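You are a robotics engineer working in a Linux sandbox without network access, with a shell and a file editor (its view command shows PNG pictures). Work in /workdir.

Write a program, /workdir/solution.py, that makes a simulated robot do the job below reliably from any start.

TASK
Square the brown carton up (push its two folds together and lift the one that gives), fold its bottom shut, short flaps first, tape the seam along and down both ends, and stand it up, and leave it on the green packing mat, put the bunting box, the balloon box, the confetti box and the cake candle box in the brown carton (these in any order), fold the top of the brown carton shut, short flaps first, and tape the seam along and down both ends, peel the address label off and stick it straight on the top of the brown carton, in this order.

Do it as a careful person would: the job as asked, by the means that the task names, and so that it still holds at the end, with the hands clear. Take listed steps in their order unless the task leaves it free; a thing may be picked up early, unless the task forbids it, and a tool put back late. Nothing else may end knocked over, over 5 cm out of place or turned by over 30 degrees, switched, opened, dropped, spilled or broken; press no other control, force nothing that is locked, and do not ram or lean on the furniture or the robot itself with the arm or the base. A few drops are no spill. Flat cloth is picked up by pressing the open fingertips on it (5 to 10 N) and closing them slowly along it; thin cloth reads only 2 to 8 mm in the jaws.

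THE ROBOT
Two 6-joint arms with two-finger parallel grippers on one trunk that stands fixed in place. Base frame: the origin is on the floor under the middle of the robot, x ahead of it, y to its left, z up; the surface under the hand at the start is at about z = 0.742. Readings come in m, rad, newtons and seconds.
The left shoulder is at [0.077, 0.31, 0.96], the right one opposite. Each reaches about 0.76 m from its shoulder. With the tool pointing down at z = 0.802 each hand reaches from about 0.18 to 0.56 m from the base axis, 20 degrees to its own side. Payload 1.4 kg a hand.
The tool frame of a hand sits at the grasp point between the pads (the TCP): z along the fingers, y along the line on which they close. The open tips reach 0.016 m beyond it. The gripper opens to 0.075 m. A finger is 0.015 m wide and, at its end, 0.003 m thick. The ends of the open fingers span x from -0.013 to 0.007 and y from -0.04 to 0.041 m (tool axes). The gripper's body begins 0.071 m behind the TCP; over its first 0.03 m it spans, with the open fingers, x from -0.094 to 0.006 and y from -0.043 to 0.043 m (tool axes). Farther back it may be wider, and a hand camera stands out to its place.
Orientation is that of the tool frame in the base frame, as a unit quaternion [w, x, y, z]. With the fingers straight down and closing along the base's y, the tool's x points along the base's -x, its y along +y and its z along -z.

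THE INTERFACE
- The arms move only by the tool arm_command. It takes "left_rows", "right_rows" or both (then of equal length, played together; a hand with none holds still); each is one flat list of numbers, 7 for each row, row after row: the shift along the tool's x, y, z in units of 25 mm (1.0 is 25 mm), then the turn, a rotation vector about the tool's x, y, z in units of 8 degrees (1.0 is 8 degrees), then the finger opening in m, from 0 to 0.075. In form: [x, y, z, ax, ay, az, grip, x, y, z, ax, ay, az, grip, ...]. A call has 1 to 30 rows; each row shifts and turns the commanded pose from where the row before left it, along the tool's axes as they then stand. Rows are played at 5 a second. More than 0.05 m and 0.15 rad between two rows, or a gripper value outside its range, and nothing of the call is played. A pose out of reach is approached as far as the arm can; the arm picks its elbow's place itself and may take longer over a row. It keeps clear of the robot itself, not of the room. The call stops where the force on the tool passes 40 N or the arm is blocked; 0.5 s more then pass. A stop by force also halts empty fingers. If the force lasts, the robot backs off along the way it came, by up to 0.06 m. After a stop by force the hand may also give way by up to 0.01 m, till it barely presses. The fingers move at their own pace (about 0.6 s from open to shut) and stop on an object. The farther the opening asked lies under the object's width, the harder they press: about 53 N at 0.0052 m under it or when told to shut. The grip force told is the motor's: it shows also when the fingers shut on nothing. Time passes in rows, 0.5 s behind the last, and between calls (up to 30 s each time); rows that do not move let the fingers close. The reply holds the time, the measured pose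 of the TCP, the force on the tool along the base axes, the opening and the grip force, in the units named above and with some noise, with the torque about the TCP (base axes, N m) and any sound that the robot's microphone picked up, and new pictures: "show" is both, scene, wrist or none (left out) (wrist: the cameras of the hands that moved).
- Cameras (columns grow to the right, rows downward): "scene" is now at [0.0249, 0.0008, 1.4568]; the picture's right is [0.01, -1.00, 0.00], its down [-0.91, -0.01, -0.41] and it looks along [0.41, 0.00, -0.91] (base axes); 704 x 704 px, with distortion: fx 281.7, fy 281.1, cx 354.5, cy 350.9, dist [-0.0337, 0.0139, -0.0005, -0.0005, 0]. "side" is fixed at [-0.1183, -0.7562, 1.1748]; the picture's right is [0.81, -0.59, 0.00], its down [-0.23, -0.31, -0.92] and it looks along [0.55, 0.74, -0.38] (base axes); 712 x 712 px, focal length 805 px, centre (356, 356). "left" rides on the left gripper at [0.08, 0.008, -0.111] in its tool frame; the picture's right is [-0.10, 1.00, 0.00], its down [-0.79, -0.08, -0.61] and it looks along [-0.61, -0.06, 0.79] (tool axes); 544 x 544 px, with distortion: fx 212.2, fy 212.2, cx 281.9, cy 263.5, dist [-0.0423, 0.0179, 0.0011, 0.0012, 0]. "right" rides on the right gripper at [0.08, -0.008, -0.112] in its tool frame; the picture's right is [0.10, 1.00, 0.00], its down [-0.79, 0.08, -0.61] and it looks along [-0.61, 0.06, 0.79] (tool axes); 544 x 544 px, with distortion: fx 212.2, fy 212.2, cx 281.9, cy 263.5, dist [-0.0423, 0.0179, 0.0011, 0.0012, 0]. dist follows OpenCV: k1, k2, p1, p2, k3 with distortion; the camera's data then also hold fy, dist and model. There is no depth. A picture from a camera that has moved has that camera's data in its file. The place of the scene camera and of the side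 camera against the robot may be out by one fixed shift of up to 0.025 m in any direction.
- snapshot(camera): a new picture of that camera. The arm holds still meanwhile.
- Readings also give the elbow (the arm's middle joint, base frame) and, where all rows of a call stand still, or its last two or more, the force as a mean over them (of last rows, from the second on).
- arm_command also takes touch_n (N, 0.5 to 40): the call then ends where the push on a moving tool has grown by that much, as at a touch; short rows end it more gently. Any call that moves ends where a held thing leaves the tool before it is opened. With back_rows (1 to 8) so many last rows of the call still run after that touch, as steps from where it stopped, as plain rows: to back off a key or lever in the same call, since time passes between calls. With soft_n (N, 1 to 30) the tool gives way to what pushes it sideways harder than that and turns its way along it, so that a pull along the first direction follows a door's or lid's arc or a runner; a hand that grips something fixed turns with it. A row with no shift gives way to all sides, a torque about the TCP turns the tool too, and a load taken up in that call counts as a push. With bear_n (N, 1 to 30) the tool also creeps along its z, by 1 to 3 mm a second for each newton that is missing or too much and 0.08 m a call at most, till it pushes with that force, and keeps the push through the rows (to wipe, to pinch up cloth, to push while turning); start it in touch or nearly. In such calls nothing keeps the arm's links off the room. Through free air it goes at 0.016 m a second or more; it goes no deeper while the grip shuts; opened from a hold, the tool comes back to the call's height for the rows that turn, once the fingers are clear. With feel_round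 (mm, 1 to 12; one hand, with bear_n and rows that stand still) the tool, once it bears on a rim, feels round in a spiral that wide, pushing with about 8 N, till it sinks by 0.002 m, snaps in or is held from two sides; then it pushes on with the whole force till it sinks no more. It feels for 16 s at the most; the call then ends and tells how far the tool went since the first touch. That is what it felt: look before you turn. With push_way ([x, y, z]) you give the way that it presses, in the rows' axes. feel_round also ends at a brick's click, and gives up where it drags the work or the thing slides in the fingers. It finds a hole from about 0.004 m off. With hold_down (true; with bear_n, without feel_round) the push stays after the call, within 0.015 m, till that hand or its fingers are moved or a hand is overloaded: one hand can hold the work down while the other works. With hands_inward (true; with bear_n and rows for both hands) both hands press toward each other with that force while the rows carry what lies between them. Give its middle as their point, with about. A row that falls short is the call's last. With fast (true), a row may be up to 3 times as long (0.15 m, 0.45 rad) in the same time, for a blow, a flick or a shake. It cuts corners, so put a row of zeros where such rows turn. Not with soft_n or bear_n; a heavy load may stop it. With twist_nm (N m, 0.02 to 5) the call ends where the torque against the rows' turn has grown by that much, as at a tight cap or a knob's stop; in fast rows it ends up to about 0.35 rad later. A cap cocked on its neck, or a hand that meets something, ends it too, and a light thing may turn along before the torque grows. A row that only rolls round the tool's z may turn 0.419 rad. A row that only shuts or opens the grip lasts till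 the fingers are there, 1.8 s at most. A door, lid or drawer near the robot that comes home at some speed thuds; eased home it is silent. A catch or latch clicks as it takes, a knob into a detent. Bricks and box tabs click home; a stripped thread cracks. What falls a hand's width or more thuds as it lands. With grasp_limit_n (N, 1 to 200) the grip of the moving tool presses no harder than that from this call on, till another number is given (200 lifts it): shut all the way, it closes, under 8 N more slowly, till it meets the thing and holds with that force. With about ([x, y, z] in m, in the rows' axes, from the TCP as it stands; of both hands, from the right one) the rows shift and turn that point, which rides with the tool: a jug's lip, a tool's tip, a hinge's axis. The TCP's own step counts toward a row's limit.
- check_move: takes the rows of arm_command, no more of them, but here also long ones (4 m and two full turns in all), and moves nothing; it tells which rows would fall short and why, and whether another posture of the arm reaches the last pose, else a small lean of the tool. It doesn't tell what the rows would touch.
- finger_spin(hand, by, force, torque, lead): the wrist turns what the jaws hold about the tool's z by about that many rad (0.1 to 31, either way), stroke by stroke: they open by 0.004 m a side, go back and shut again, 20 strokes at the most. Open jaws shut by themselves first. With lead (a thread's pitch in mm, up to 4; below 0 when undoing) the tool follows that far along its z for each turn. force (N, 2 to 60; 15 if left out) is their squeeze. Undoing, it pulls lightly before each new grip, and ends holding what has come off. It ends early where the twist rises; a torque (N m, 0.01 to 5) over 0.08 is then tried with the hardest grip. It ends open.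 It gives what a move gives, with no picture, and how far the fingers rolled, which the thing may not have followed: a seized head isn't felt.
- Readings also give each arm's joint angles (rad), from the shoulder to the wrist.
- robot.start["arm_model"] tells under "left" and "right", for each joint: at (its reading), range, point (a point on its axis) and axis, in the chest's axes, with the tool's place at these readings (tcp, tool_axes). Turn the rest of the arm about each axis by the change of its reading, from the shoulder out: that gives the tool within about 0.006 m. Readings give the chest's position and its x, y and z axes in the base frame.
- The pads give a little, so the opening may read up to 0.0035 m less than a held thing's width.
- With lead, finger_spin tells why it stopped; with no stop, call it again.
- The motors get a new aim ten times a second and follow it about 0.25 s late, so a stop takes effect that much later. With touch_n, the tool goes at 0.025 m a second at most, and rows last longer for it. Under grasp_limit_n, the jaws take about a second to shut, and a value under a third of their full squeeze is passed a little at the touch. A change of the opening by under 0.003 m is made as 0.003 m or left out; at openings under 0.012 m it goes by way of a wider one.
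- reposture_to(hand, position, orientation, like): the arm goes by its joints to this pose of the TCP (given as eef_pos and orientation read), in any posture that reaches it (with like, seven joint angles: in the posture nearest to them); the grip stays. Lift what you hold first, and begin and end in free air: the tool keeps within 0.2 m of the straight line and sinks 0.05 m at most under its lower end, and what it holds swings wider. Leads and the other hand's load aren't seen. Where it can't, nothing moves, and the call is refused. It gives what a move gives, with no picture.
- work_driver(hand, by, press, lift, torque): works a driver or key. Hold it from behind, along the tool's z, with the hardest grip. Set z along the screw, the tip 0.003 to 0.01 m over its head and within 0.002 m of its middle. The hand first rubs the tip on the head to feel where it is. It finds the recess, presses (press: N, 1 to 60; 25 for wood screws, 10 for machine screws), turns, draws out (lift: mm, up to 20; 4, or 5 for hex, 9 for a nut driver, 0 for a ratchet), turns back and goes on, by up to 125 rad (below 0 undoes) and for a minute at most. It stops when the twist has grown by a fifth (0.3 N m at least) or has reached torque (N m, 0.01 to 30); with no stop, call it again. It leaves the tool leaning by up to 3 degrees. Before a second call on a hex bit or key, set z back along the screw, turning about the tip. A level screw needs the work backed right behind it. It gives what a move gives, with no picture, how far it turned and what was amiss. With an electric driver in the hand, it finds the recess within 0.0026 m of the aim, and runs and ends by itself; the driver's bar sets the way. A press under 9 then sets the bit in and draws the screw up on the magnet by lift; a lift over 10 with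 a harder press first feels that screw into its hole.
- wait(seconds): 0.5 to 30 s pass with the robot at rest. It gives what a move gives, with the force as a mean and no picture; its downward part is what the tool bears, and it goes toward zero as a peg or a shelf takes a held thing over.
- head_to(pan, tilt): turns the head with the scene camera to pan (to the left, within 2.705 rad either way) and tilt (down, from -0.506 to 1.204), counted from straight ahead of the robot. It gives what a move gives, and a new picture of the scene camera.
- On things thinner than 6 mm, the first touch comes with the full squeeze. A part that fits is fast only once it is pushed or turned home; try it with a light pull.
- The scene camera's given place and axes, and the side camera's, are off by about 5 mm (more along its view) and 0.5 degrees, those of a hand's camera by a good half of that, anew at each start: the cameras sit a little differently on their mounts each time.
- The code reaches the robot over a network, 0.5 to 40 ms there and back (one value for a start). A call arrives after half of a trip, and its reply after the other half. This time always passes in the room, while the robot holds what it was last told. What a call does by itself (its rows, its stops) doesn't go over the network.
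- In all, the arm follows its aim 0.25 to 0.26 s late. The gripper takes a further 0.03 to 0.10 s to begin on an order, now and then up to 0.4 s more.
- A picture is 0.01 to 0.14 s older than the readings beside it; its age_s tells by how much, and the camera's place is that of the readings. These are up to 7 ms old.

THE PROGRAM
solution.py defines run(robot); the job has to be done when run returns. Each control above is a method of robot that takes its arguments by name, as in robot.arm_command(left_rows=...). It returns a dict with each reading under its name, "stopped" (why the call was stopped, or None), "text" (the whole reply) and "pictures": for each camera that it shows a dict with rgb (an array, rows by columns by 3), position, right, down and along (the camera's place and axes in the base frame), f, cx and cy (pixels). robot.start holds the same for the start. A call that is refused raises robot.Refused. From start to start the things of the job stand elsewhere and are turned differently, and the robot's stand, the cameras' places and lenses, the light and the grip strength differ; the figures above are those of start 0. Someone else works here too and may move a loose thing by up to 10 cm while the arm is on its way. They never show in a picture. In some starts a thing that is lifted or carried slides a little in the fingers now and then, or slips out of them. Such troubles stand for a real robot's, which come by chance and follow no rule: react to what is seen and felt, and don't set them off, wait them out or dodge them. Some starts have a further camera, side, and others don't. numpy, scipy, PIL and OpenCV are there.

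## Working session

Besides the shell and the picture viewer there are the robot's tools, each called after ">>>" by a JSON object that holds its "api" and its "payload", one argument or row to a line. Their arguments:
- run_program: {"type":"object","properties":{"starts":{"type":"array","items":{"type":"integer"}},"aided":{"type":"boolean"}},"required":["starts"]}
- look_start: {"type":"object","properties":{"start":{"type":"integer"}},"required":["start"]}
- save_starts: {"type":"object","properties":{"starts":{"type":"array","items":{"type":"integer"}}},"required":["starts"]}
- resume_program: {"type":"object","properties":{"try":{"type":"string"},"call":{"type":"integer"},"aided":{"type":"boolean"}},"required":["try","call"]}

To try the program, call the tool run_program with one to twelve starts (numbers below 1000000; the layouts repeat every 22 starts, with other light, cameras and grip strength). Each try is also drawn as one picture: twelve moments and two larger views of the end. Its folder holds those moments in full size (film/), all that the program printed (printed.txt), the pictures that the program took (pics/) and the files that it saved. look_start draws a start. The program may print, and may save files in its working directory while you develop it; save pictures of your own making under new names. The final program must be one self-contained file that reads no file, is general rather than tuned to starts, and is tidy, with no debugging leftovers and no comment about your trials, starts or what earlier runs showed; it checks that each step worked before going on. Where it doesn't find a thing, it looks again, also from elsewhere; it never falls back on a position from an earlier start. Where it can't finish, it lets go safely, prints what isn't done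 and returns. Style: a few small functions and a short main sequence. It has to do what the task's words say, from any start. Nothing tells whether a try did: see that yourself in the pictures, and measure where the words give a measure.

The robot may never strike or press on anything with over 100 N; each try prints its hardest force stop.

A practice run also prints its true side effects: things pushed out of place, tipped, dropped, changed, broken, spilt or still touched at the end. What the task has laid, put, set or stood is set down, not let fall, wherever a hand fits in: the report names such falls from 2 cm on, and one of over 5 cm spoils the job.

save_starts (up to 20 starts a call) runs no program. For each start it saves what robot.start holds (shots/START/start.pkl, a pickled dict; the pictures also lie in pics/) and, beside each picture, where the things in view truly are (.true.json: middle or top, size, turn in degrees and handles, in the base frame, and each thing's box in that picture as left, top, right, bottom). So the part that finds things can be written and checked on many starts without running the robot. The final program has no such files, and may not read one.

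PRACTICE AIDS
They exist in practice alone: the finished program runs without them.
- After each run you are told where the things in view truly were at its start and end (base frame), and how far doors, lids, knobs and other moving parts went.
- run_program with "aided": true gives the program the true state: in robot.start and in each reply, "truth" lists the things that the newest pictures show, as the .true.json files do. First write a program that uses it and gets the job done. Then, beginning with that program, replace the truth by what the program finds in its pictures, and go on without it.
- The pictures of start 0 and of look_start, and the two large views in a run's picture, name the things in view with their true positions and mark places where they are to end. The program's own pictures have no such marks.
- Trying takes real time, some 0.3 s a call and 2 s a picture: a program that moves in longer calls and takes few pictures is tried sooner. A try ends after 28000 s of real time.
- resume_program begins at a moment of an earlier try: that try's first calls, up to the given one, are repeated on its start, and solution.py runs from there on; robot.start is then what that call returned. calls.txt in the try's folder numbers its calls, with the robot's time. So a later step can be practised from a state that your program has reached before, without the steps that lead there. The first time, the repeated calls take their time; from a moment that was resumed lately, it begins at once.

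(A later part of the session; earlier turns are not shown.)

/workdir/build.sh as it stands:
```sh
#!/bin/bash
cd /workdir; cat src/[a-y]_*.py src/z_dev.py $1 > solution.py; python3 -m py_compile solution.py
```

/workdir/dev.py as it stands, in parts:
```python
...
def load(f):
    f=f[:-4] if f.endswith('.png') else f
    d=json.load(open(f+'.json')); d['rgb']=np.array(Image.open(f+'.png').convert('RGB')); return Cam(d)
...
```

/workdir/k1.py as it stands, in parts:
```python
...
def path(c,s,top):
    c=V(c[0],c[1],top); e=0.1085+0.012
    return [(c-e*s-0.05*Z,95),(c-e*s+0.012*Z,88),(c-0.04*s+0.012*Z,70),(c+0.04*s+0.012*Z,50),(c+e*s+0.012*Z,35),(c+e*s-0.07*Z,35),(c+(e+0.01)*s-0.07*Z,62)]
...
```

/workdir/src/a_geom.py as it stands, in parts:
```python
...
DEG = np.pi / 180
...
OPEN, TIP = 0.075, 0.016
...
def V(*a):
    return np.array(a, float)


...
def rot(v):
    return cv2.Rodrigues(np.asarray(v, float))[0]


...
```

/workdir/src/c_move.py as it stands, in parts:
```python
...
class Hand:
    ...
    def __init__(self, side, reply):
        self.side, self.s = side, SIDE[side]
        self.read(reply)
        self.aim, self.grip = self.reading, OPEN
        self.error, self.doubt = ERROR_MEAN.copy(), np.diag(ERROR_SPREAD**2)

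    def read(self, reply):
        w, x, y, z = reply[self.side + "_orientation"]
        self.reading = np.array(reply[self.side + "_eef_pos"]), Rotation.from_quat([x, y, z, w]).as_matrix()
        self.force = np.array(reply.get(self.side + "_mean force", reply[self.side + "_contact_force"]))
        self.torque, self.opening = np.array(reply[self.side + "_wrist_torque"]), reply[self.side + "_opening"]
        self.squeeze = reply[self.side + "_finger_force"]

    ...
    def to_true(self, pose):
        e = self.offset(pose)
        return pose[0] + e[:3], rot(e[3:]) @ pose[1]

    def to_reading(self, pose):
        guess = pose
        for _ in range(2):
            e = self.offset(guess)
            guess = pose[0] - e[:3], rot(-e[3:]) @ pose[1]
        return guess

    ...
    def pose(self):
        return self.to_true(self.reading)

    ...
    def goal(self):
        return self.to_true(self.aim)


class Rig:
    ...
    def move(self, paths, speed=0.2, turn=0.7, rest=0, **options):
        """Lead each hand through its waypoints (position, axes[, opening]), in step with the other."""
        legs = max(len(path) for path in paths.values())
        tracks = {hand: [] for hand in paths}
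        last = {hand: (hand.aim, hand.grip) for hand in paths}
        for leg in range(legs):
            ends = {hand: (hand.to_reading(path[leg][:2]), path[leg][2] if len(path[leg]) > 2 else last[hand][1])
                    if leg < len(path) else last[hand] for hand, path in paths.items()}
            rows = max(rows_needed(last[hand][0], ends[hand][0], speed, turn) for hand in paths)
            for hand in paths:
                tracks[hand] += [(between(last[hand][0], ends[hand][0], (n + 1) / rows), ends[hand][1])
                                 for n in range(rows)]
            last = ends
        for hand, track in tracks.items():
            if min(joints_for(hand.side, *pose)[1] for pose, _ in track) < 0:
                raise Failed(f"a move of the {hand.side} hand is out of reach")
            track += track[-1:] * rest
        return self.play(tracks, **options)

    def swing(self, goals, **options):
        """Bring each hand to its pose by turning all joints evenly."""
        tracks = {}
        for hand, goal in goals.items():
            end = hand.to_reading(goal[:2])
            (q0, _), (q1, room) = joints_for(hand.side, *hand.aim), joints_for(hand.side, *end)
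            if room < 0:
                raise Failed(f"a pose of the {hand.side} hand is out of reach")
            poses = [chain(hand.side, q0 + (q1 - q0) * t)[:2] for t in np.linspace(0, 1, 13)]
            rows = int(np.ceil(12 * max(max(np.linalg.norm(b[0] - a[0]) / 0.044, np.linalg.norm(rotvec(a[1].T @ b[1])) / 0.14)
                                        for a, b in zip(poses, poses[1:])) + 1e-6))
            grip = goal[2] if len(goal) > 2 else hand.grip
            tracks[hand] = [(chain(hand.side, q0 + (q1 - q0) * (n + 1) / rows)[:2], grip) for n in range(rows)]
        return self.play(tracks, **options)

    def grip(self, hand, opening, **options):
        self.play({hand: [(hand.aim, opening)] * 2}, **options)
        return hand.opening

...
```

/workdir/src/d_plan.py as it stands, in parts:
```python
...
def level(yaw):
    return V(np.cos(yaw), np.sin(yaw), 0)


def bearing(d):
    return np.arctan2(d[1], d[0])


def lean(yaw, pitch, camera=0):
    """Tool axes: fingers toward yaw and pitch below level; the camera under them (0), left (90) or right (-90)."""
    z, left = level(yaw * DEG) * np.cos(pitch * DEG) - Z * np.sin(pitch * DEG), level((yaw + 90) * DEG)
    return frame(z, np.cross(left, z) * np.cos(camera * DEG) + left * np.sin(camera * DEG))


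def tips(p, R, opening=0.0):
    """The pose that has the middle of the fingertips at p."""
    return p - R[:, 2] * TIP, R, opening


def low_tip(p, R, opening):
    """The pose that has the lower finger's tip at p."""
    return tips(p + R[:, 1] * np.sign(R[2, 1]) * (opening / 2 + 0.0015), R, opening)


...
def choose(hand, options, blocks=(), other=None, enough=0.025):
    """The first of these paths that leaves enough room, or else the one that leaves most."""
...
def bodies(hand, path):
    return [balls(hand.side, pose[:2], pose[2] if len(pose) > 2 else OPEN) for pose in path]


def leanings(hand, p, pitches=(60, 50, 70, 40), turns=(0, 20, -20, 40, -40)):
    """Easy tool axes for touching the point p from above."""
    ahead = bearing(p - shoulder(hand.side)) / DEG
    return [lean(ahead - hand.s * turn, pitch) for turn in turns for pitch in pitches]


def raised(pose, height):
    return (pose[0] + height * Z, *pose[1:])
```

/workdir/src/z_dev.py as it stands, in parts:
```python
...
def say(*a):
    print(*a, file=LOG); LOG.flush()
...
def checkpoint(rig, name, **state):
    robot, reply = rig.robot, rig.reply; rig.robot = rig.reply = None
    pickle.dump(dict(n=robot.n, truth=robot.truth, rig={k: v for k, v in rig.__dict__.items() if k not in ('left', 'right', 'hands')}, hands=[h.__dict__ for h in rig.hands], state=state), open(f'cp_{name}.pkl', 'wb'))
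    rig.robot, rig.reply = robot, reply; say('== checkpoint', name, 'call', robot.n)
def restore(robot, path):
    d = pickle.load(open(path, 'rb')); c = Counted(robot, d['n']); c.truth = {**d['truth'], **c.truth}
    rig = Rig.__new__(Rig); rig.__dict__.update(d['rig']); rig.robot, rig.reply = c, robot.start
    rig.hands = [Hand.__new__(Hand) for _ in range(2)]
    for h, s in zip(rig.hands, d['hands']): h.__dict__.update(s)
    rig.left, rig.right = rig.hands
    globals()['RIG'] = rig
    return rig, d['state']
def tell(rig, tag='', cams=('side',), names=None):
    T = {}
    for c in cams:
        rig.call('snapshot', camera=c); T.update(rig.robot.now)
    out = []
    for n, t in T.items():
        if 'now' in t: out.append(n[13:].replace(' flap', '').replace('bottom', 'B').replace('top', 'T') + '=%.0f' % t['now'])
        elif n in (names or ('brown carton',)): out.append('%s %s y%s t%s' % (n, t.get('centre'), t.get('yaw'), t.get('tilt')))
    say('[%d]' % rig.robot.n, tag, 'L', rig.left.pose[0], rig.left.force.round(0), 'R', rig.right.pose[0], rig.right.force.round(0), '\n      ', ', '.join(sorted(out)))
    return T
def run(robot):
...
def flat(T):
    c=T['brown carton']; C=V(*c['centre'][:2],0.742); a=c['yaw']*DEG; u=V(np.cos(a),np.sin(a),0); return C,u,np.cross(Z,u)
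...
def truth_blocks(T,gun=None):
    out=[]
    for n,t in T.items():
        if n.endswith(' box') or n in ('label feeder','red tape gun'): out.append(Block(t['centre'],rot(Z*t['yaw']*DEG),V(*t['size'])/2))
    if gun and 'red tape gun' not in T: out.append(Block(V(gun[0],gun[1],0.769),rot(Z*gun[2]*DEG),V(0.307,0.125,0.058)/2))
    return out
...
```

View /workdir/start0/pics/000_side.png

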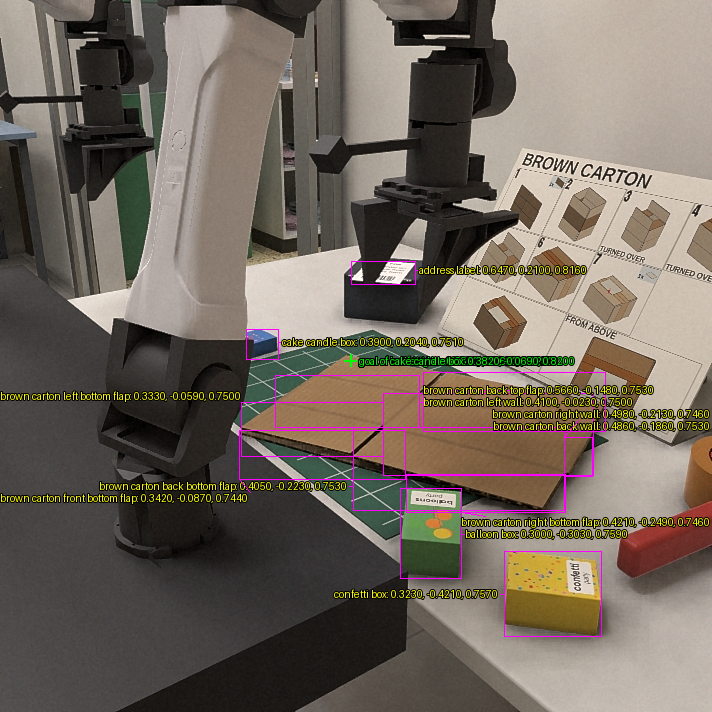

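```bash
cd /workdir && ls runs && ls runs/028_start7 && cat runs/028_start7/log.txt | cut -c1-300 && python3 - <<'E'
import json
d=json.load(open('/workdir/shots/7/pics/000_scene.true.json'))
for t in (d if isinstance(d,list) else d.get('things',d)): print(t)
E
```

```text
003_start8
004_start18
005_start7
006_start7
007_start7
008_start7
009_start7
010_start7
011_start7
012_start7
013_start7
014_start7
015_start7
016_start7
017_start7
018_start7
019_start18
020_start18
021_start18
022_start18
023_start18
024_start18
025_start0
025_start1
025_start10
025_start2
025_start3
025_start4
025_start5
025_start6
025_start7
025_start8
025_start9
026_start18
027_start18
028_start7
calls.txt
cp_bent.pkl
film
film.png
log.txt
pics
printed.txt
solution.py
   choose left 0.067 [ 0.468 -0.177 -0.866] [-0.81   0.307 -0.5  ]
   choose right 0.030 [ 0.45   0.218 -0.866] [-0.78  -0.377 -0.5  ]
[-11.7   7.7  32.1] [-11.3  -5.5  30.6]
   [28] stop: stopped in row 3 (left hand): the force on the tool passed its limit at 47 N (the readings are from after the stop); the commanded pose is now the mea
[-3.7  2.8 17.2] [-4.  -1.3 10.7]
[31] slid L [0.476 0.093 0.81 ] [-1.  0.  1.] R [ 0.476 -0.166  0.81 ] [ 1. -0. -1.] 
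       back T=0, back wall=178, brown carton [0.455, 0.11, 0.744] y-88.0 t0, front B=0, front T=0, left B=0, left T=0, left wall=2, right B=0
entry 0.021067341234070183
   choose right 0.054 [ 0.33   0.376 -0.866] [-0.571 -0.651 -0.5  ]
[34] before L [0.332 0.034 0.784] [-1.  1.  1.] R [ 0.478 -0.089  0.803] [-2. -0.  0.] 
       back B=0, back T=0, back wall=178, brown carton [0.455, 0.11, 0.744] y-88.0 t0, front B=0, front T=0, left B=0, left wall=2, right B=0
[-0.003 -0.002 -0.005]
[36] in L [0.344 0.036 0.786] [-1.  0.  0.] R [ 0.478 -0.089  0.803] [-1. -1.  0.] 
       back B=0, back T=0, back wall=178, brown carton [0.456, 0.11, 0.744] y-89.0 t0, front B=-0, front T=0, left B=0, left wall=2, right B=0
   [37] stop: stopped in row 5 (right hand): the force on the tool passed its limit at 53 N (the readings are from after the stop); the commanded pose is now the me
[40] deep L [0.386 0.041 0.788] [-6.  1.  5.] R [ 0.48 -0.09  0.77] [ 1. -0.  1.] 
       back B=-4, back T=0, back wall=178, brown carton [0.496, 0.101, 0.747] y-96.0 t2, front B=-0, front T=1, left B=0, left wall=2, right B=0
[43] out L [0.332 0.034 0.785] [ 1. -1. -0.] R [ 0.48 -0.09  0.77] [ 2. -0.  2.] 
       back B=-1, back T=0, back wall=178, brown carton [0.496, 0.101, 0.747] y-96.0 t2, front B=-0, front T=1, left B=0, left wall=2, right B=0
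== checkpoint bent call 43
{'name': 'brown carton', 'centre': [0.454, 0.11, 0.744], 'size': [0.21, 0.101, 0.004], 'yaw': -88.0, 'tilt': 0, 'foot_top_z': [0.742, 0.745]}
{'name': 'green packing mat', 'top': [0.435, 0.05, 0.742], 'size': [0.44, 0.32], 'yaw': -90.0}
{'name': 'bunting box', 'centre': [0.458, 0.515, 0.755], 'size': [0.052, 0.1, 0.03], 'yaw': 44.0, 'tilt': 0, 'foot_top_z': [0.74, 0.77], 'box': [176, 319, 193, 344]}
{'name': 'brown carton inside', 'top': [0.41, 0.109, 0.82], 'size': [0.198, 0.138], 'yaw': -88.0}
{'name': 'balloon box', 'centre': [0.323, -0.36, 0.758], 'size': [0.05, 0.08, 0.036], 'yaw': -169.0, 'tilt': 0, 'foot_top_z': [0.74, 0.776], 'box': [483, 382, 524, 407]}
{'name': 'confetti box', 'centre': [0.325, -0.263, 0.757], 'size': [0.05, 0.07, 0.035], 'yaw': -109.0, 'tilt': 0, 'foot_top_z': [0.74, 0.775], 'box': [451, 374, 481, 408]}
{'name': 'cake candle box', 'centre': [0.379, 0.318, 0.751], 'size': [0.045, 0.085, 0.022], 'yaw': 25.0, 'tilt': 0, 'foot_top_z': [0.74, 0.762], 'box': [238, 344, 272, 370]}
{'name': 'address label', 'centre': [0.562, 0.345, 0.816], 'size': [0.076, 0.114, 0.0], 'yaw': -98.0, 'tilt': 0, 'foot_top_z': [0.815, 0.816], 'box': [244, 275, 275, 296]}
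{'name': 'brown carton back bottom flap', 'centre': [0.37, -0.042, 0.753], 'handles': [[0.341, -0.077, 0.753]], 'moves': 'turns', 'axis': [0.03, -1.0, 0.0], 'pivot': [0.408, -0.041, 0.753], 'now': 0.0, 'shut_open': [90.0, 0.0], 'box': [345, 356, 421, 385]}
{'name': 'brown carton left bottom flap', 'centre': [0.369, 0.138, 0.75], 'handles': [[0.34, 0.113, 0.751]], 'moves': 'turns', 'axis': [0.03, -1.0, 0.03], 'pivot': [0.407, 0.139, 0.75], 'now': 0.0, 'shut_open': [90.0, 0.0], 'box': [290, 353, 345, 379]}
{'name': 'brown carton right bottom flap', 'centre': [0.374, -0.072, 0.746], 'handles': [[0.344, -0.049, 0.746]], 'moves': 'turns', 'axis': [-0.03, 1.0, -0.03], 'pivot': [0.413, -0.071, 0.746], 'now': -0.0, 'shut_open': [90.0, 0.0]}
{'name': 'brown carton front bottom flap', 'centre': [0.366, 0.107, 0.744], 'handles': [[0.335, 0.141, 0.744]], 'moves': 'turns', 'axis': [-0.03, 1.0, 0.0], 'pivot': [0.404, 0.108, 0.744], 'now': 0.0, 'shut_open': [90.0, 0.0], 'box': [290, 357, 364, 383]}
{'name': 'brown carton left wall', 'centre': [0.454, 0.14, 0.75], 'moves': 'turns', 'axis': [-1.0, -0.03, 0.0], 'pivot': [0.456, 0.065, 0.751], 'now': 2.0, 'shut_open': [90.0, 0.0], 'box': [293, 325, 348, 355]}
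{'name': 'brown carton back wall', 'centre': [0.459, -0.04, 0.753], 'moves': 'turns', 'axis': [-1.0, -0.03, 0.0], 'pivot': [0.461, -0.145, 0.751], 'now': 178.0, 'shut_open': [90.0, 0.0], 'box': [345, 325, 409, 358]}
{'name': 'brown carton left top flap', 'centre': [0.539, 0.142, 0.75], 'handles': [[0.568, 0.143, 0.75]], 'moves': 'turns', 'axis': [-0.03, 1.0, -0.03], 'pivot': [0.5, 0.141, 0.75], 'now': 0.0, 'shut_open': [90.0, 0.0], 'box': [300, 306, 349, 327]}
{'name': 'label feeder', 'centre': [0.588, 0.341, 0.777], 'size': [0.12, 0.118, 0.075], 'yaw': -98.0, 'tilt': 0, 'foot_top_z': [0.74, 0.815], 'box': [239, 269, 290, 316]}
```

```bash
cd /workdir && for r in 008 009 010 011 012; do d=runs/${r}_start7; echo "== $d"; sed -n '/^def experiment/,$p' $d/solution.py | cut -c1-260 | head -24; (cat $d/log.txt 2>/dev/null || cat $d/printed.txt) | grep -v '^ *chk' | cut -c1-150 | sed 's/back B=[-0-9]*, //; s/back T=[-0-9]*, //; s/front [BT]=[-0-9]*, //g; s/left [BT]=[-0-9]*, //g' | head -24; done
```

```text
== runs/008_start7
def experiment(robot):
    rig,_=restore(robot,'/workdir/runs/006_start7/cp_cal.pkl'); L,R=rig.hands; T=rig.robot.truth
    def get():
        c=T['brown carton']; C=V(*c['centre'][:2],0.742); a=c['yaw']*DEG; u=V(np.cos(a),np.sin(a),0); return C,u,np.cross(Z,u)
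    C,u,v=get()
    def tip(p,Rm,g=0.0): return (p-Rm[:,2]*TIP,Rm,g)
    RL=frame(-Z+0.3*X-0.2*Y,-X); RR=frame(-Z+0.3*X+0.2*Y,-X)
    a,b=C-0.04*u-0.03*v,C+0.17*u-0.03*v
    rig.swing({L:tip(a+0.08*Z,RL),R:tip(b+0.08*Z,RR)})
    rig.move({L:[tip(a+0.008*Z,RL)],R:[tip(b+0.010*Z,RR)]},speed=0.08,rest=2); tell(rig,'press')
    C2=V(0.41,0.045,0.742); a,b=C2+0.04*Y-0.03*X,C2-0.17*Y-0.03*X
    rig.move({L:[tip(a+0.008*Z,RL)],R:[tip(b+0.010*Z,RR)]},speed=0.08,rest=2); tell(rig,'dragged')
    rig.move({L:[tip(a+0.08*Z,RL)],R:[tip(b+0.08*Z,RR)]},speed=0.1,rest=2); tell(rig,'up',('scene',))
    checkpoint(rig,'drag')
    C,u,v=get()
    RL=frame(-Z*np.cos(0.6)+u*np.sin(0.6),-v); RR=frame(-Z*np.cos(0.7)-u*np.sin(0.7),-v)
    lf=C-0.108*u; hinge=C+0.105*u; rf=C+0.258*u
    rig.swing({L:tip(lf-0.02*u+0.08*Z,RL),R:tip(rf+0.01*u+0.08*Z,RR)})
    zl=zr=0.002
    rig.move({L:[tip(lf-0.02*u+zl*Z,RL)],R:[tip(rf+0.01*u+zr*Z,RR)]},speed=0.1)
    rig.move({L:[tip(lf-0.002*u+zl*Z,RL)],R:[tip(rf+0.002*u+zr*Z,RR)]},speed=0.03)
    tell(rig,'at folds')
    for d in (0.008,0.012):
        rig.move({R:[tip(rf-d*u+zr*Z,RR)]},speed=0.03,rest=2); tell(rig,'push %.3f'%d)
[28] press L [0.418 0.152 0.768] [-1.  1.  4.] R [ 0.426 -0.063  0.771] [-1. -1.  9.] 
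       back wall=178, brown carton [0.455, 0.11, 0.744] y-88.0 t0, left wall=2, right B=-0
[30] dragged L [0.39  0.096 0.769] [3. 4. 8.] R [ 0.388 -0.12   0.772] [2. 1. 3.] 
       back wall=178, brown carton [0.435, 0.072, 0.744] y-90.0 t0, left wall=2, right B=-0
[32] up L [0.376 0.09  0.836] [-0. -0. -1.] R [ 0.374 -0.127  0.837] [ 0. -0. -1.] 
       back wall=178, brown carton [0.435, 0.072, 0.744] y-90.0 t0, left wall=2, right B=-0
== checkpoint drag call 32
[36] at folds L [0.434 0.192 0.758] [ 1. -0. -0.] R [ 0.434 -0.2    0.756] [-0. -0. -0.] 
       back wall=178, brown carton [0.435, 0.072, 0.744] y-90.0 t0, left wall=2, right B=-0
[38] push 0.008 L [0.434 0.192 0.758] [ 1. -0. -0.] R [ 0.433 -0.189  0.755] [ 1. -0. -0.] 
       back wall=178, brown carton [0.435, 0.074, 0.744] y-90.0 t0, left wall=2
[40] push 0.012 L [0.434 0.192 0.758] [1. 0. 0.] R [ 0.434 -0.186  0.755] [ 1. -1. -1.] 
       back wall=178, brown carton [0.435, 0.078, 0.744] y-90.0 t0, left wall=2, right B=-0
[42] arc 8 L [0.434 0.192 0.757] [ 1.  1. -0.] R [ 0.435 -0.184  0.769] [ 1. -2. -1.] 
       back wall=178, brown carton [0.436, 0.079, 0.748] y-90.0 t2, left wall=2, right B=-0
[44] arc 20 L [0.434 0.194 0.757] [ 1.  2. -0.] R [ 0.434 -0.179  0.799] [ 1. -3. -1.] 
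       back wall=178, brown carton [0.436, 0.081, 0.757] y-90.0 t7, left wall=2
[46] arc 35 L [0.434 0.194 0.756] [1. 3. 2.] R [ 0.435 -0.172  0.825] [ 0. -8.  0.] 
       back wall=178, brown carton [0.436, 0.084, 0.764] y-90.0 t11, left wall=2
[48] arc 50 L [0.434 0.198 0.757] [1. 7. 5.] R [ 0.436 -0.16   0.846] [  0. -15.   3.] 
       back wall=178, brown carton [0.437, 0.089, 0.77] y-90.0 t14, left wall=2
[50] arc 70 L [0.434 0.203 0.756] [ 1. 12.  9.] R [ 0.434 -0.145  0.86 ] [  0. -26.   7.] 
       back wall=178, brown carton [0.437, 0.097, 0.774] y-90.0 t17, left wall=2
   [51] stop: stopped in row 7 (right hand): the arm was blocked (hand on something outside); the commanded pose is now the measured one
== runs/009_start7
def experiment(robot):
    rig,_=restore(robot,'/workdir/runs/008_start7/cp_drag.pkl'); L,R=rig.hands; T=rig.robot.truth
    def get():
        c=T['brown carton']; C=V(*c['centre'][:2],0.742); a=c['yaw']*DEG; u=V(np.cos(a),np.sin(a),0); return C,u,np.cross(Z,u)
    def tip(p,Rm,g=0.0): return (p-Rm[:,2]*TIP,Rm,g)
    C,u,v=get()
    RL=frame(-Z+0.05*v,-v); RR=frame(-Z+0.05*v,-v)
    lf=C-0.108*u; hinge=C+0.105*u; rf=C+0.258*u
    rig.swing({L:tip(lf-0.02*u+0.08*Z,RL),R:tip(rf+0.02*u+0.08*Z,RR)})
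    zl=zr=0.002
    rig.move({L:[tip(lf-0.02*u+zl*Z,RL)],R:[tip(rf+0.02*u+zr*Z,RR)]},speed=0.1)
    for d in (0.003,0.007,0.011,0.015,0.019,0.023):
        rig.move({L:[tip(lf+d*u+zl*Z,RL)],R:[tip(rf-d*u+zr*Z,RR)]},speed=0.03,rest=2); t=tell(rig,'push %.3f'%d)
        if T['brown carton left wall']['now']>4: break
    for z in (0.01,0.02,0.04):
        rig.move({R:[tip(rf-d*u+z*Z,RR)]},speed=0.03,rest=2); t=tell(rig,'lift %.3f'%z)
[36] push 0.003 L [0.434 0.178 0.763] [-1.  1.  0.] R [ 0.434 -0.185  0.761] [-1. -1.  1.] 
       back wall=178, brown carton [0.435, 0.073, 0.744] y-90.0 t0, left wall=2, right B=-0
[38] push 0.007 L [0.434 0.177 0.762] [-1.  2.  2.] R [ 0.434 -0.184  0.761] [-2. -3.  1.] 
       back wall=178, brown carton [0.435, 0.073, 0.744] y-90.0 t0, left wall=2, right B=-0
[40] push 0.011 L [0.434 0.176 0.762] [-1.  4.  1.] R [ 0.434 -0.183  0.761] [-1. -3.  1.] 
       back wall=178, brown carton [0.435, 0.073, 0.744] y-90.0 t0, left wall=2, right B=-0
[42] push 0.015 L [0.434 0.176 0.762] [-1.  4.  2.] R [ 0.434 -0.183  0.761] [-1. -5.  1.] 
       back wall=178, brown carton [0.435, 0.073, 0.744] y-90.0 t0, left wall=2, right B=-0
[44] push 0.019 L [0.434 0.175 0.762] [-1.  6.  2.] R [ 0.434 -0.182  0.761] [-1. -6.  2.] 
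       back wall=178, brown carton [0.435, 0.073, 0.744] y-90.0 t0, left wall=2, right B=-0
[46] push 0.023 L [0.433 0.175 0.763] [-1.  7.  1.] R [ 0.432 -0.181  0.761] [-1. -7.  0.] 
       back wall=178, brown carton [0.433, 0.073, 0.744] y-90.0 t0, left wall=2
[48] lift 0.010 L [0.432 0.175 0.763] [-0.  6.  0.] R [ 0.431 -0.181  0.766] [ 1. -6. -1.] 
       back wall=178, brown carton [0.432, 0.073, 0.745] y-90.0 t1, left wall=2, right B=-0
[50] lift 0.020 L [0.432 0.175 0.763] [0. 6. 2.] R [ 0.431 -0.181  0.775] [ 0. -5. -1.] 
       back wall=178, brown carton [0.432, 0.073, 0.747] y-90.0 t2, left wall=2
[52] lift 0.040 L [0.432 0.175 0.763] [-0.  6.  2.] R [ 0.432 -0.179  0.795] [-0. -4. -1.] 
       back wall=178, brown carton [0.433, 0.074, 0.753] y-90.0 t5, left wall=2
== runs/010_start7
def experiment(robot):
    rig,_=restore(robot,'/workdir/runs/008_start7/cp_drag.pkl'); L,R=rig.hands; T=rig.robot.truth
    C,u,v=flat(T)
    RL=frame(-Z+0.05*v,-v); RR=frame(-Z+0.05*v,-v)
    lf=C-0.108*u; hinge=C+0.105*u; rf=C+0.258*u
    rig.swing({L:tip(lf-0.02*u+0.08*Z,RL),R:tip(rf+0.02*u+0.08*Z,RR)})
    zl=zr=0.001
    rig.move({L:[tip(lf-0.02*u+zl*Z,RL)],R:[tip(rf+0.02*u+zr*Z,RR)]},speed=0.1)
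    want={L:tip(lf-0.003*u+zl*Z,RL),R:tip(rf+0.003*u+zr*Z,RR)}
    rig.move({h:[want[h]] for h in want},speed=0.03)
    K=V(80,80,80,40,10,10)
    for F in (3,6,9,12,15,18,22,26,30):
        tr={}
        for h in want:
            q=joints_for(h.side,*h.to_reading(want[h][:2]))[0]; p,Rm,P,A=chain(h.side,q); J=np.cross(A,p+Rm[:,2]*0.008-P)
            q0=joints_for(h.side,*h.aim)[0]; q1=q+J@(u*h.s*F)/K
            tr[h]=[(chain(h.side,q0+(q1-q0)*min(1,(n+1)/3))[:2],0.0) for n in range(5)]
        rig.play(tr); 
        for h in want: stiff(rig,h)
        tell(rig,'push %d'%F); say('     tilt',[(rotvec(h.pose[1]@want[h][1].T)/DEG).round(1) for h in want])
        if T['brown carton left wall']['now']>4: break
      left dq [ 0.006 -0.004  0.01   0.005  0.033  0.014] tau [ 1.35 -0.14  0.16  0.22  0.58  0.14]
      right dq [-0.005  0.001  0.002  0.009 -0.037 -0.014] tau [-1.38  0.28  0.44  0.24 -0.66 -0.22]
[37] push 3 L [0.431 0.177 0.761] [0. 4. 1.] R [ 0.433 -0.184  0.76 ] [ 0. -4. -0.] 
       back wall=178, brown carton [0.434, 0.073, 0.744] y-90.0 t0, left wall=2, right B=-0
     tilt [array([-1. ,  0.3, -0.5]), array([0.7, 0.2, 0.6])]
      left dq [ 0.009 -0.002  0.006  0.038  0.092  0.032] tau [2.91 0.93 1.47 0.87 1.32 0.36]
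      right dq [-0.012 -0.002  0.006  0.036 -0.085 -0.028] tau [-3.05  0.69  0.99  0.54 -1.29 -0.25]
[39] push 6 L [0.427 0.176 0.763] [-1.  8. -1.] R [ 0.428 -0.182  0.763] [ 0. -8. -1.] 
       back wall=178, brown carton [0.429, 0.073, 0.746] y-90.0 t0, left wall=2
     tilt [array([-0.2,  1.2, -1.4]), array([0.6, 1.2, 1. ])]
      left dq [0.017 0.    0.005 0.065 0.145 0.047] tau [4.55 1.14 1.95 1.19 2.09 0.47]
      right dq [-0.013 -0.001  0.004  0.061 -0.149 -0.042] tau [-4.71  0.89  1.63  1.03 -2.05 -0.48]
[41] push 9 L [0.423 0.175 0.764] [-1. 13. -0.] R [ 0.425 -0.18   0.765] [ -0. -13.  -0.] 
       back wall=178, brown carton [0.425, 0.074, 0.748] y-90.0 t1, left wall=2, right B=-0
     tilt [array([ 0.3,  2.1, -1.9]), array([-0.4,  1.6,  1.8])]
      left dq [0.022 0.004 0.006 0.093 0.201 0.059] tau [6.27 1.37 2.19 1.31 2.9  0.66]
      right dq [-0.02   0.003  0.003  0.082 -0.198 -0.054] tau [-6.45  1.1   2.29  1.49 -2.8  -0.59]
[43] push 12 L [0.418 0.174 0.765] [-0. 17. -1.] R [ 0.422 -0.178  0.765] [ -1. -18.   0.] 
       back wall=178, brown carton [0.42, 0.075, 0.748] y-90.0 t2, left wall=2, right B=-0
     tilt [array([ 1. ,  3.2, -2.3]), array([-0.5,  2.3,  2.1])]
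      left dq [0.027 0.004 0.007 0.124 0.256 0.074] tau [7.93 1.73 2.66 1.56 3.71 0.79]
      right dq [-0.027  0.003  0.006  0.105 -0.248 -0.067] tau [-8.14  1.56  2.95  1.87 -3.55 -0.79]
[45] push 15 L [0.412 0.173 0.767] [ 0. 22. -1.] R [ 0.418 -0.176  0.767] [ -1. -22.  -0.] 
       back wall=178, brown carton [0.415, 0.075, 0.75] y-89.0 t3, left wall=2, right B=-0
== runs/011_start7
def experiment(robot):
    rig,_=restore(robot,'/workdir/runs/008_start7/cp_drag.pkl'); L,R=rig.hands; T=rig.robot.truth
    C,u,v=flat(T)
    pit=33*DEG; d=unit(v+0.45*u); zt=d*np.cos(pit)-Z*np.sin(pit)
    RL=frame(zt,np.cross(Z,d)*-1); RR=frame(-Z+0.5*v-0.45*u,u)
    e=C+0.075*u-0.1265*v; far=C+0.085*u+0.130*v
    say([h.room(p[:2]) for h,p in ((L,tip(e,RL)),(R,tip(far,RR)))])
    rig.swing({L:tip(e-0.02*d+0.08*Z,RL),R:tip(far+0.02*v+0.08*Z,RR)})
    rig.move({L:[tip(e-0.02*d+0.0065*Z,RL)],R:[tip(far+0.02*v+0.003*Z,RR)]},speed=0.08)
    rig.move({R:[tip(far+0.003*Z,RR)]},speed=0.03)
    rig.call('snapshot',camera='left'); tell(rig,'before')
    for k in (0.0,0.008,0.016,0.024):
        rig.move({L:[tip(e+k*d+0.0065*Z,RL)]},speed=0.02,rest=2); tell(rig,'in %.3f'%k); rig.call('snapshot',camera='left')
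    checkpoint(rig,'in',e=e,d=d,RL=RL)
    up=RL[:,1]*np.sign(RL[2,1])
    for g in (0.025,0.05,0.075):
        rig.move({L:[tip(e+k*d+0.0055*Z+up*g/2,RL,g)]},speed=0.02,rest=3); tell(rig,'open %.3f'%g); say(L.opening,rig.reply['left_finger_force'])
    checkpoint(rig,'open',e=e,d=d,RL=RL)
    rig.move({L:[tip(e+k*d+0.0065*Z,RL,0)]},speed=0.03,rest=3); tell(rig,'closed again')
[np.float64(0.13581283584023085), np.float64(0.5971099006242451)]
   [33] text: left hand out of reach, approached as far as the arm can: row 9 (row 9: the arm would meet the robot's body; short by 0.009 m and 0.105 
   [34] text: left hand out of reach, approached as far as the arm can: row 1 (row 1: the arm would meet the robot's body; short by 0.013 m and 0.0 ra
[37] before L [0.31  0.011 0.806] [2. 2. 1.] R [ 0.499 -0.051  0.825] [ 1.  0. -0.] 
       back wall=178, brown carton [0.435, 0.072, 0.744] y-90.0 t0, left wall=2, right B=-0
[39] in 0.000 L [ 0.326 -0.002  0.803] [-1.  1.  1.] R [ 0.499 -0.051  0.825] [ 1.  0. -1.] 
       back wall=178, brown carton [0.435, 0.072, 0.744] y-90.0 t0, left wall=2, right B=-0
[42] in 0.008 L [ 0.331 -0.006  0.801] [-1.  0.  1.] R [ 0.499 -0.051  0.825] [ 1.  0. -0.] 
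       back wall=178, brown carton [0.435, 0.072, 0.744] y-90.0 t0, left wall=2, right B=-0
[45] in 0.016 L [ 0.339 -0.01   0.8  ] [-1.  1.  1.] R [ 0.499 -0.051  0.825] [ 0.  0. -0.] 
       back wall=178, brown carton [0.435, 0.072, 0.744] y-90.0 t0, left wall=2, right B=-0
[48] in 0.024 L [ 0.345 -0.014  0.797] [-1.  1.  1.] R [ 0.499 -0.051  0.825] [ 1.  1. -0.] 
       back wall=178, brown carton [0.435, 0.072, 0.744] y-90.0 t0, left wall=2, right B=-0
== checkpoint in call 49
[51] open 0.025 L [ 0.35  -0.021  0.805] [-0. -0. -1.] R [ 0.499 -0.051  0.826] [ 1.  0. -0.] 
       back wall=178, brown carton [0.435, 0.072, 0.744] y-90.0 t0, left wall=2, right B=-0
Traceback (most recent call last):
  File "solution.py", line 449, in run
    try: experiment(robot)
         ~~~~~~~~~~^^^^^^^
  File "solution.py", line 473, in experiment
    rig.move({L:[tip(e+k*d+0.0055*Z+up*g/2,RL,g)]},speed=0.02,rest=3); tell(rig,'open %.3f'%g); say(L.opening,rig.reply['left_finger_force'])
                                                                                                              ~~~~~~~~~^^^^^^^^^^^^^^^^^^^^^
KeyError: 'left_finger_force'
== runs/012_start7
def experiment(robot):
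    rig,_=restore(robot,'/workdir/runs/008_start7/cp_drag.pkl'); L,R=rig.hands; T=rig.robot.truth
    C,u,v=flat(T)
    pit=42*DEG; d=unit(v+0.7*u); zt=d*np.cos(pit)-Z*np.sin(pit)
    RL=frame(zt,np.cross(Z,d)*-1); RR=frame(-Z+0.5*v-0.45*u,u)
    e=C+0.075*u-0.1265*v; far=C+0.085*u+0.130*v
    say([h.room(p[:2]) for h,p in ((L,tip(e,RL)),(R,tip(far,RR)))])
    rig.swing({L:tip(e-0.02*d+0.08*Z,RL),R:tip(far+0.02*v+0.08*Z,RR)})
    rig.move({L:[tip(e-0.02*d+0.0065*Z,RL)],R:[tip(far+0.02*v+0.003*Z,RR)]},speed=0.08)
    rig.move({R:[tip(far+0.003*Z,RR)]},speed=0.03)
    rig.call('snapshot',camera='left'); tell(rig,'before')
    for k in (0.0,0.008,0.016,0.024):
        rig.move({L:[tip(e+k*d+0.0065*Z,RL)]},speed=0.02,rest=2); tell(rig,'in %.3f'%k); rig.call('snapshot',camera='left')
    checkpoint(rig,'in',e=e,d=d,RL=RL)
    up=RL[:,1]*np.sign(RL[2,1])
    for g in (0.025,0.05,0.075):
        rig.move({L:[tip(e+k*d+0.0055*Z+up*g/2,RL,g)]},speed=0.02,rest=3); tell(rig,'open %.3f'%g); say(L.opening,L.squeeze)
    checkpoint(rig,'open',e=e,d=d,RL=RL)
    rig.move({L:[tip(e+k*d+0.0065*Z,RL,0)]},speed=0.03,rest=3); tell(rig,'closed again')
[np.float64(0.3111944953111716), np.float64(0.5971099006242451)]
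   [34] text: left hand out of reach, approached as far as the arm can: row 3 (row 3: the arm would meet the robot's body; short by 0.013 m and 0.0 ra
[37] before L [0.281 0.016 0.804] [1. 1. 1.] R [ 0.563 -0.017  0.759] [ 0. -1.  2.] 
       back wall=178, brown carton [0.435, 0.072, 0.744] y-90.0 t0, right B=-0
   [38] text: left hand out of reach, approached as far as the arm can: row 1 (row 1: the arm would meet the robot's body; short by 0.004 m and 0.0 ra
[39] in 0.000 L [0.281 0.016 0.804] [ 0. -0.  2.] R [ 0.563 -0.017  0.759] [ 1. -1.  2.] 
       back wall=178, brown carton [0.435, 0.072, 0.744] y-90.0 t0, right B=-0
   [41] text: left hand out of reach, approached as far as the arm can: row 1 (row 1: the arm would meet the robot's body; short by 0.004 m and 0.0 ra
[42] in 0.008 L [0.281 0.016 0.804] [1. 0. 0.] R [ 0.563 -0.017  0.759] [-1. -1.  2.] 
       back wall=178, brown carton [0.435, 0.072, 0.744] y-90.0 t0, right B=-0
   [44] text: left hand out of reach, approached as far as the arm can: row 1 (row 1: the arm would meet the robot's body; short by 0.004 m and 0.0 ra
[45] in 0.016 L [0.281 0.016 0.804] [ 1. -0.  0.] R [ 0.563 -0.017  0.759] [ 0. -0.  3.] 
       back wall=178, brown carton [0.435, 0.072, 0.744] y-90.0 t0, right B=-0
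   [47] text: left hand out of reach, approached as far as the arm can: row 1 (row 1: the arm would meet the robot's body; short by 0.004 m and 0.0 ra
[48] in 0.024 L [0.281 0.016 0.804] [ 0. -1.  1.] R [ 0.563 -0.017  0.759] [-0. -0.  3.] 
       back wall=178, brown carton [0.435, 0.072, 0.744] y-90.0 t0, right B=-0
== checkpoint in call 49
   [50] text: left hand out of reach, approached as far as the arm can: row 1 (row 1: the arm would meet the robot's body; short by 0.003 m and 0.0 ra
[51] open 0.025 L [0.281 0.017 0.803] [1. 1. 1.] R [ 0.563 -0.017  0.759] [ 1. -1.  3.] 
       back wall=178, brown carton [0.435, 0.072, 0.744] y-90.0 t0, right B=-0
0.025 0.1
   [52] text: left hand out of reach, approached as far as the arm can: row 1 (row 1: the arm would meet the robot's body; short by 0.003 m and 0.0 ra
[53] open 0.050 L [0.282 0.016 0.803] [-0. -1. -0.] R [ 0.563 -0.017  0.759] [ 0. -1.  2.] 
       back wall=178, brown carton [0.435, 0.072, 0.744] y-90.0 t0, right B=-0
```

```bash
cd /workdir && python3 - <<'E'
s=open('src/c_move.py').read()
s=s.replace("""        self.aim, self.grip = self.reading, OPEN
""","""        self.aim, self.grip, self.trim = self.reading, OPEN, np.zeros(3)
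""")
s=s.replace("""        return self.to_true(self.aim)
""","""        return self.to_true((self.aim[0] - self.trim, self.aim[1]))

    def command(self, pose):
        p, R = self.to_reading(pose[:2])
        return p + self.trim, R
""")
s=s.replace("ends = {hand: (hand.to_reading(path[leg][:2]), path","ends = {hand: (hand.command(path[leg]), path")
s=s.replace("""            end = hand.to_reading(goal[:2])
""","""            hand.trim = np.zeros(3)
            end = hand.command(goal)
""")
s=s.replace("""    def grip(self, hand""","""    def settle(self, poses, within=0.001, speed=0.1):
        \"\"\"Go to poses in free air, and take out what the soft joints leave of the way.\"\"\"
        for _ in range(4):
            self.move({hand: [pose] for hand, pose in poses.items()}, speed=speed, rest=1)
            misses = {hand: pose[0] - hand.pose[0] for hand, pose in poses.items()}
            if max(np.linalg.norm(miss) for miss in misses.values()) < within:
                break
            for hand, miss in misses.items():
                hand.trim = np.clip(hand.trim + 0.9 * miss, -0.04, 0.04)

    def press(self, poses, force):
        \"\"\"Bear down at these poses with about that force; return how deep under them each hand is aimed.\"\"\"
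        free, depth = {hand: hand.force[2] for hand in poses}, {hand: force / 6000 for hand in poses}
        for _ in range(6):
            self.move({hand: [raised(pose, -depth[hand])] for hand, pose in poses.items()}, speed=0.06, rest=2)
            short = {hand: force - hand.force[2] + free[hand] for hand in poses}
            if max(abs(lack) for lack in short.values()) < 0.25 * force + 0.5:
                break
            for hand, lack in short.items():
                depth[hand] += np.clip(lack / 2500, -0.004, 0.004)
        return depth

    def grip(self, hand""")
open('src/c_move.py','w').write(s)
s=open('src/z_dev.py').read()
s=s.replace("for h, s in zip(rig.hands, d['hands']): h.__dict__.update(s)","for h, s in zip(rig.hands, d['hands']): h.trim=np.zeros(3); h.__dict__.update(s)")
s=s.replace("""    say('[%d]' % rig.robot.n, tag, 'L', rig.left.pose[0], rig.left.force.round(0), 'R', rig.right.pose[0], rig.right.force.round(0), '\\n      ', ', '.join(sorted(out)))""","""    out = [o.replace('brown carton','C').replace('front ','f').replace('back ','b').replace('left ','l').replace('right ','r') for o in out if not o.endswith(('=0','=-0')) and not o.startswith('back wall')]
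    say('[%d]' % rig.robot.n, tag, 'L', rig.left.pose[0], rig.left.force.round(0), 'R', rig.right.pose[0], rig.right.force.round(0), ' '.join(sorted(out)))""")
open('src/z_dev.py','w').write(s)
E
cat > e12.py <<'E'
def slide(rig,C,yaw,C1,yaw1,blocks):
    L,R=rig.hands; paths={}
    for h,k in ((L,-0.06),(R,0.19)):
        pts=[(C+0.075*level(yaw))*(1-t)+(C1+0.075*level(yaw1))*t+(k-0.075)*level(yaw+(yaw1-yaw)*t)+Z*(0.009 if h is L else 0.012) for t in np.linspace(0,1,4)]
        paths[h]=choose(h,[[tips(p,rot(Z*(yaw1-yaw)*(t-0.5)*0.5)@Rm,0.04) for p,t in zip(pts,np.linspace(0,1,4))] for Rm in leanings(h,pts[1])],blocks,bodies(L,paths[L]) if h is R else None)
    rig.swing({h:raised(p[0],0.06) for h,p in paths.items()})
    rig.move({h:[raised(p[0],0.008)] for h,p in paths.items()},speed=0.1,rest=2)
    d=rig.press({h:p[0] for h,p in paths.items()},6); say(d.values(),L.force,R.force)
    rig.move({h:[raised(q,-d[h]) for q in p[1:]] for h,p in paths.items()},speed=0.08,rest=1); say(L.force,R.force,[h.pose[0]-p[-1][0] for h,p in paths.items()])
    rig.move({h:[raised(p[-1],0.06)] for h,p in paths.items()},speed=0.1)
def experiment(robot):
    rig,st=restore(robot,'/workdir/runs/006_start7/cp_cal.pkl'); L,R=rig.hands; T=rig.robot.truth
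    blocks=truth_blocks(T,(0.57,-0.32,14))
    C,u,v=flat(T); goal=V(0.48,0.15,0.742)
    slide(rig,C,bearing(u),goal,-90*DEG,blocks); tell(rig,'slid',('side','scene')); C,u,v=flat(T)
    checkpoint(rig,'slid')
    if DRY: C=goal
    P=lambda a,b,c:C+a*u+b*v+c*Z; yaw=bearing(v)/DEG
    entry=choose(R,[[low_tip(P(0.085,-0.1265,0.0062)+k*level((yaw+t)*DEG),lean(yaw+t,38,-90),OPEN) for k in (-0.012,0.004,0.05)] for t in (10,20,30,0)],blocks,enough=0.02)
    hold=choose(L,[[tips(P(-0.1,-0.03,0.008),Rm,0.05)] for Rm in leanings(L,P(-0.1,0,0),turns=(0,20,40))],blocks,bodies(R,entry[-1:]))[0]
    rig.swing({R:raised(entry[0],0.06),L:raised(hold,0.05)})
    rig.move({L:[raised(hold,0.008)]},speed=0.08,rest=2); say(rig.press({L:hold},15).values())
    rig.settle({R:raised(entry[0],0.002)}); say('trim',R.trim)
    for z in (0,-0.002,-0.004,-0.006,-0.008,-0.006,-0.004,-0.002,0):
        rig.move({R:[raised(entry[0],z)]},speed=0.05,rest=2); say(z,(R.pose[0]-entry[0][0])*1000,R.force)
    rig.settle({R:entry[0]},within=0.0005); say('trim',R.trim)
    tell(rig,'before',('right',))
    rig.move({R:[entry[1]]},speed=0.02,rest=1); tell(rig,'in',('right',)); say((R.pose[0]-entry[1][0])*1000)
    rig.move({R:[entry[2]]},speed=0.04,rest=1); tell(rig,'deep',('side','right')); say((R.pose[0]-entry[2][0])*1000)
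    checkpoint(rig,'deep',entry=entry,hold=hold)
    rig.move({R:[entry[0]]},speed=0.06,rest=1); tell(rig,'out',('side','right'))
    checkpoint(rig,'bent',hold=hold)
E
./build.sh e12.py && ./dry.py 7 | tail -30
```

```text
   choose left 0.050 [ 0.481 -0.135 -0.866] [-0.834  0.235 -0.5  ]
   choose right 0.079 [ 0.432  0.252 -0.866] [-0.748 -0.437 -0.5  ]
dict_values([np.float64(0.015399999999999997), np.float64(0.015399999999999997)]) [-0.5  0.   0.1] [-0.7 -0.5 -0.2]
== checkpoint slid call 37
   choose right 0.033 [ 0.771  0.164 -0.616] [ 0.208 -0.978 -0.   ]
   choose left 0.026 [ 0.446 -0.226 -0.866] [-0.773  0.391 -0.5  ]
dict_values([np.float64(0.026500000000000003)])
trim [0. 0. 0.]
0 [-0.004  0.005  0.002] [-0.7 -0.5 -0.2]
-0.002 [-0.004  0.005 -1.999] [-0.7 -0.5 -0.2]
-0.004 [-0.004  0.005 -3.999] [-0.7 -0.5 -0.2]
-0.006 [-0.004  0.005 -5.999] [-0.7 -0.5 -0.2]
-0.008 [-0.004  0.005 -7.999] [-0.7 -0.5 -0.2]
-0.006 [-0.004  0.005 -5.999] [-0.7 -0.5 -0.2]
-0.004 [-0.004  0.005 -3.999] [-0.7 -0.5 -0.2]
-0.002 [-0.004  0.005 -1.999] [-0.7 -0.5 -0.2]
0 [-0.004  0.005  0.002] [-0.7 -0.5 -0.2]
trim [0. 0. 0.]
== checkpoint deep call 62
== checkpoint bent call 65
```

>>> {"api": "resume_program", "payload": {
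  "try": "006_start7",
  "call": 25,
  "aided": true
}}

```text
start 7: the program ran to its end; ended at 76 s after 33 calls; force stops 0; side effects: post carton left is still touched; picture: runs/029_start7/film.png
truly, at the start (base frame, m): brown carton middle [0.454, 0.11, 0.744], turned -88.0 degrees; green packing mat top [0.435, 0.05, 0.742], turned -90.0 degrees; bunting box middle [0.458, 0.515, 0.755], turned 44.0 degrees; brown carton inside top [0.41, 0.109, 0.82], turned -88.0 degrees; balloon box middle [0.323, -0.36, 0.758], turned -169.0 degrees; confetti box middle [0.325, -0.263, 0.757], turned -109.0 degrees; cake candle box middle [0.379, 0.318, 0.751], turned 25.0 degrees; address label middle [0.562, 0.345, 0.816], turned -98.0 degrees; brown carton back bottom flap middle [0.37, -0.042, 0.753], turned to 0.0 degrees (shut 90.0, open 0.0); brown carton left bottom flap middle [0.369, 0.138, 0.75], turned to 0.0 degrees (shut 90.0, open 0.0); brown carton right bottom flap middle [0.374, -0.072, 0.746], turned to -0.0 degrees (shut 90.0, open 0.0); brown carton front bottom flap middle [0.366, 0.107, 0.744], turned to 0.0 degrees (shut 90.0, open 0.0); brown carton left wall middle [0.454, 0.14, 0.75], turned to 2.0 degrees (shut 90.0, open 0.0); brown carton back wall middle [0.459, -0.04, 0.753], turned to 178.0 degrees (shut 90.0, open 0.0); brown carton left top flap middle [0.539, 0.142, 0.75], turned to 0.0 degrees (shut 90.0, open 0.0); label feeder middle [0.588, 0.341, 0.777], turned -98.0 degrees
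truly, at the end (base frame, m): brown carton middle [0.482, 0.135, 0.744], turned -86.0 degrees; green packing mat top [0.435, 0.05, 0.742], turned -90.0 degrees; bunting box middle [0.458, 0.515, 0.755], turned 44.0 degrees; brown carton inside top [0.437, 0.132, 0.82], turned -86.0 degrees; confetti box middle [0.325, -0.263, 0.757], turned -109.0 degrees; cake candle box middle [0.379, 0.318, 0.751], turned 25.0 degrees; address label middle [0.562, 0.345, 0.816], turned -98.0 degrees; brown carton left wall middle [0.48, 0.165, 0.75], turned to 2.0 degrees (shut 90.0, open 0.0); brown carton left bottom flap middle [0.395, 0.159, 0.75], turned to 0.0 degrees (shut 90.0, open 0.0); brown carton back bottom flap middle [0.403, -0.02, 0.754], turned to -1.2 degrees (shut 90.0, open 0.0); brown carton front bottom flap middle [0.393, 0.129, 0.744], turned to -0.0 degrees (shut 90.0, open 0.0); brown carton right bottom flap middle [0.409, -0.05, 0.746], turned to -0.0 degrees (shut 90.0, open 0.0); brown carton left top flap middle [0.564, 0.171, 0.75], turned to 0.0 degrees (shut 90.0, open 0.0); brown carton back wall middle [0.492, -0.014, 0.753], turned to 178.0 degrees (shut 90.0, open 0.0); brown carton front top flap middle [0.57, 0.141, 0.744], turned to 0.0 degrees (shut 90.0, open 0.0); label feeder middle [0.588, 0.341, 0.777], turned -98.0 degrees
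truly, parts that move: brown carton back bottom flap turns from 90 (shut) to 0 (open) degrees: 0 at the start, -7.8 to 0 on the way, -1.2 at the end; brown carton left bottom flap turns from 90 (shut) to 0 (open) degrees: 0 at the start, 0 to 0 on the way, 0 at the end; brown carton right bottom flap turns from 90 (shut) to 0 (open) degrees: -0 at the start, -0 to -0 on the way, -0 at the end; brown carton front bottom flap turns from 90 (shut) to 0 (open) degrees: 0 at the start, 0 to 0 on the way, -0 at the end; brown carton left wall turns from 90 (shut) to 0 (open) degrees: 2 at the start, 2 to 3.4 on the way, 2 at the end; brown carton back wall turns from 90 (shut) to 0 (open) degrees: 178 at the start, 176.7 to 178 on the way, 178 at the end; brown carton left top flap turns from 90 (shut) to 0 (open) degrees: 0 at the start, 0 to 0 on the way, 0 at the end; brown carton back top flap turns from 90 (shut) to 0 (open) degrees: 0 at the start, 0 to 0 on the way, 0 at the end
```

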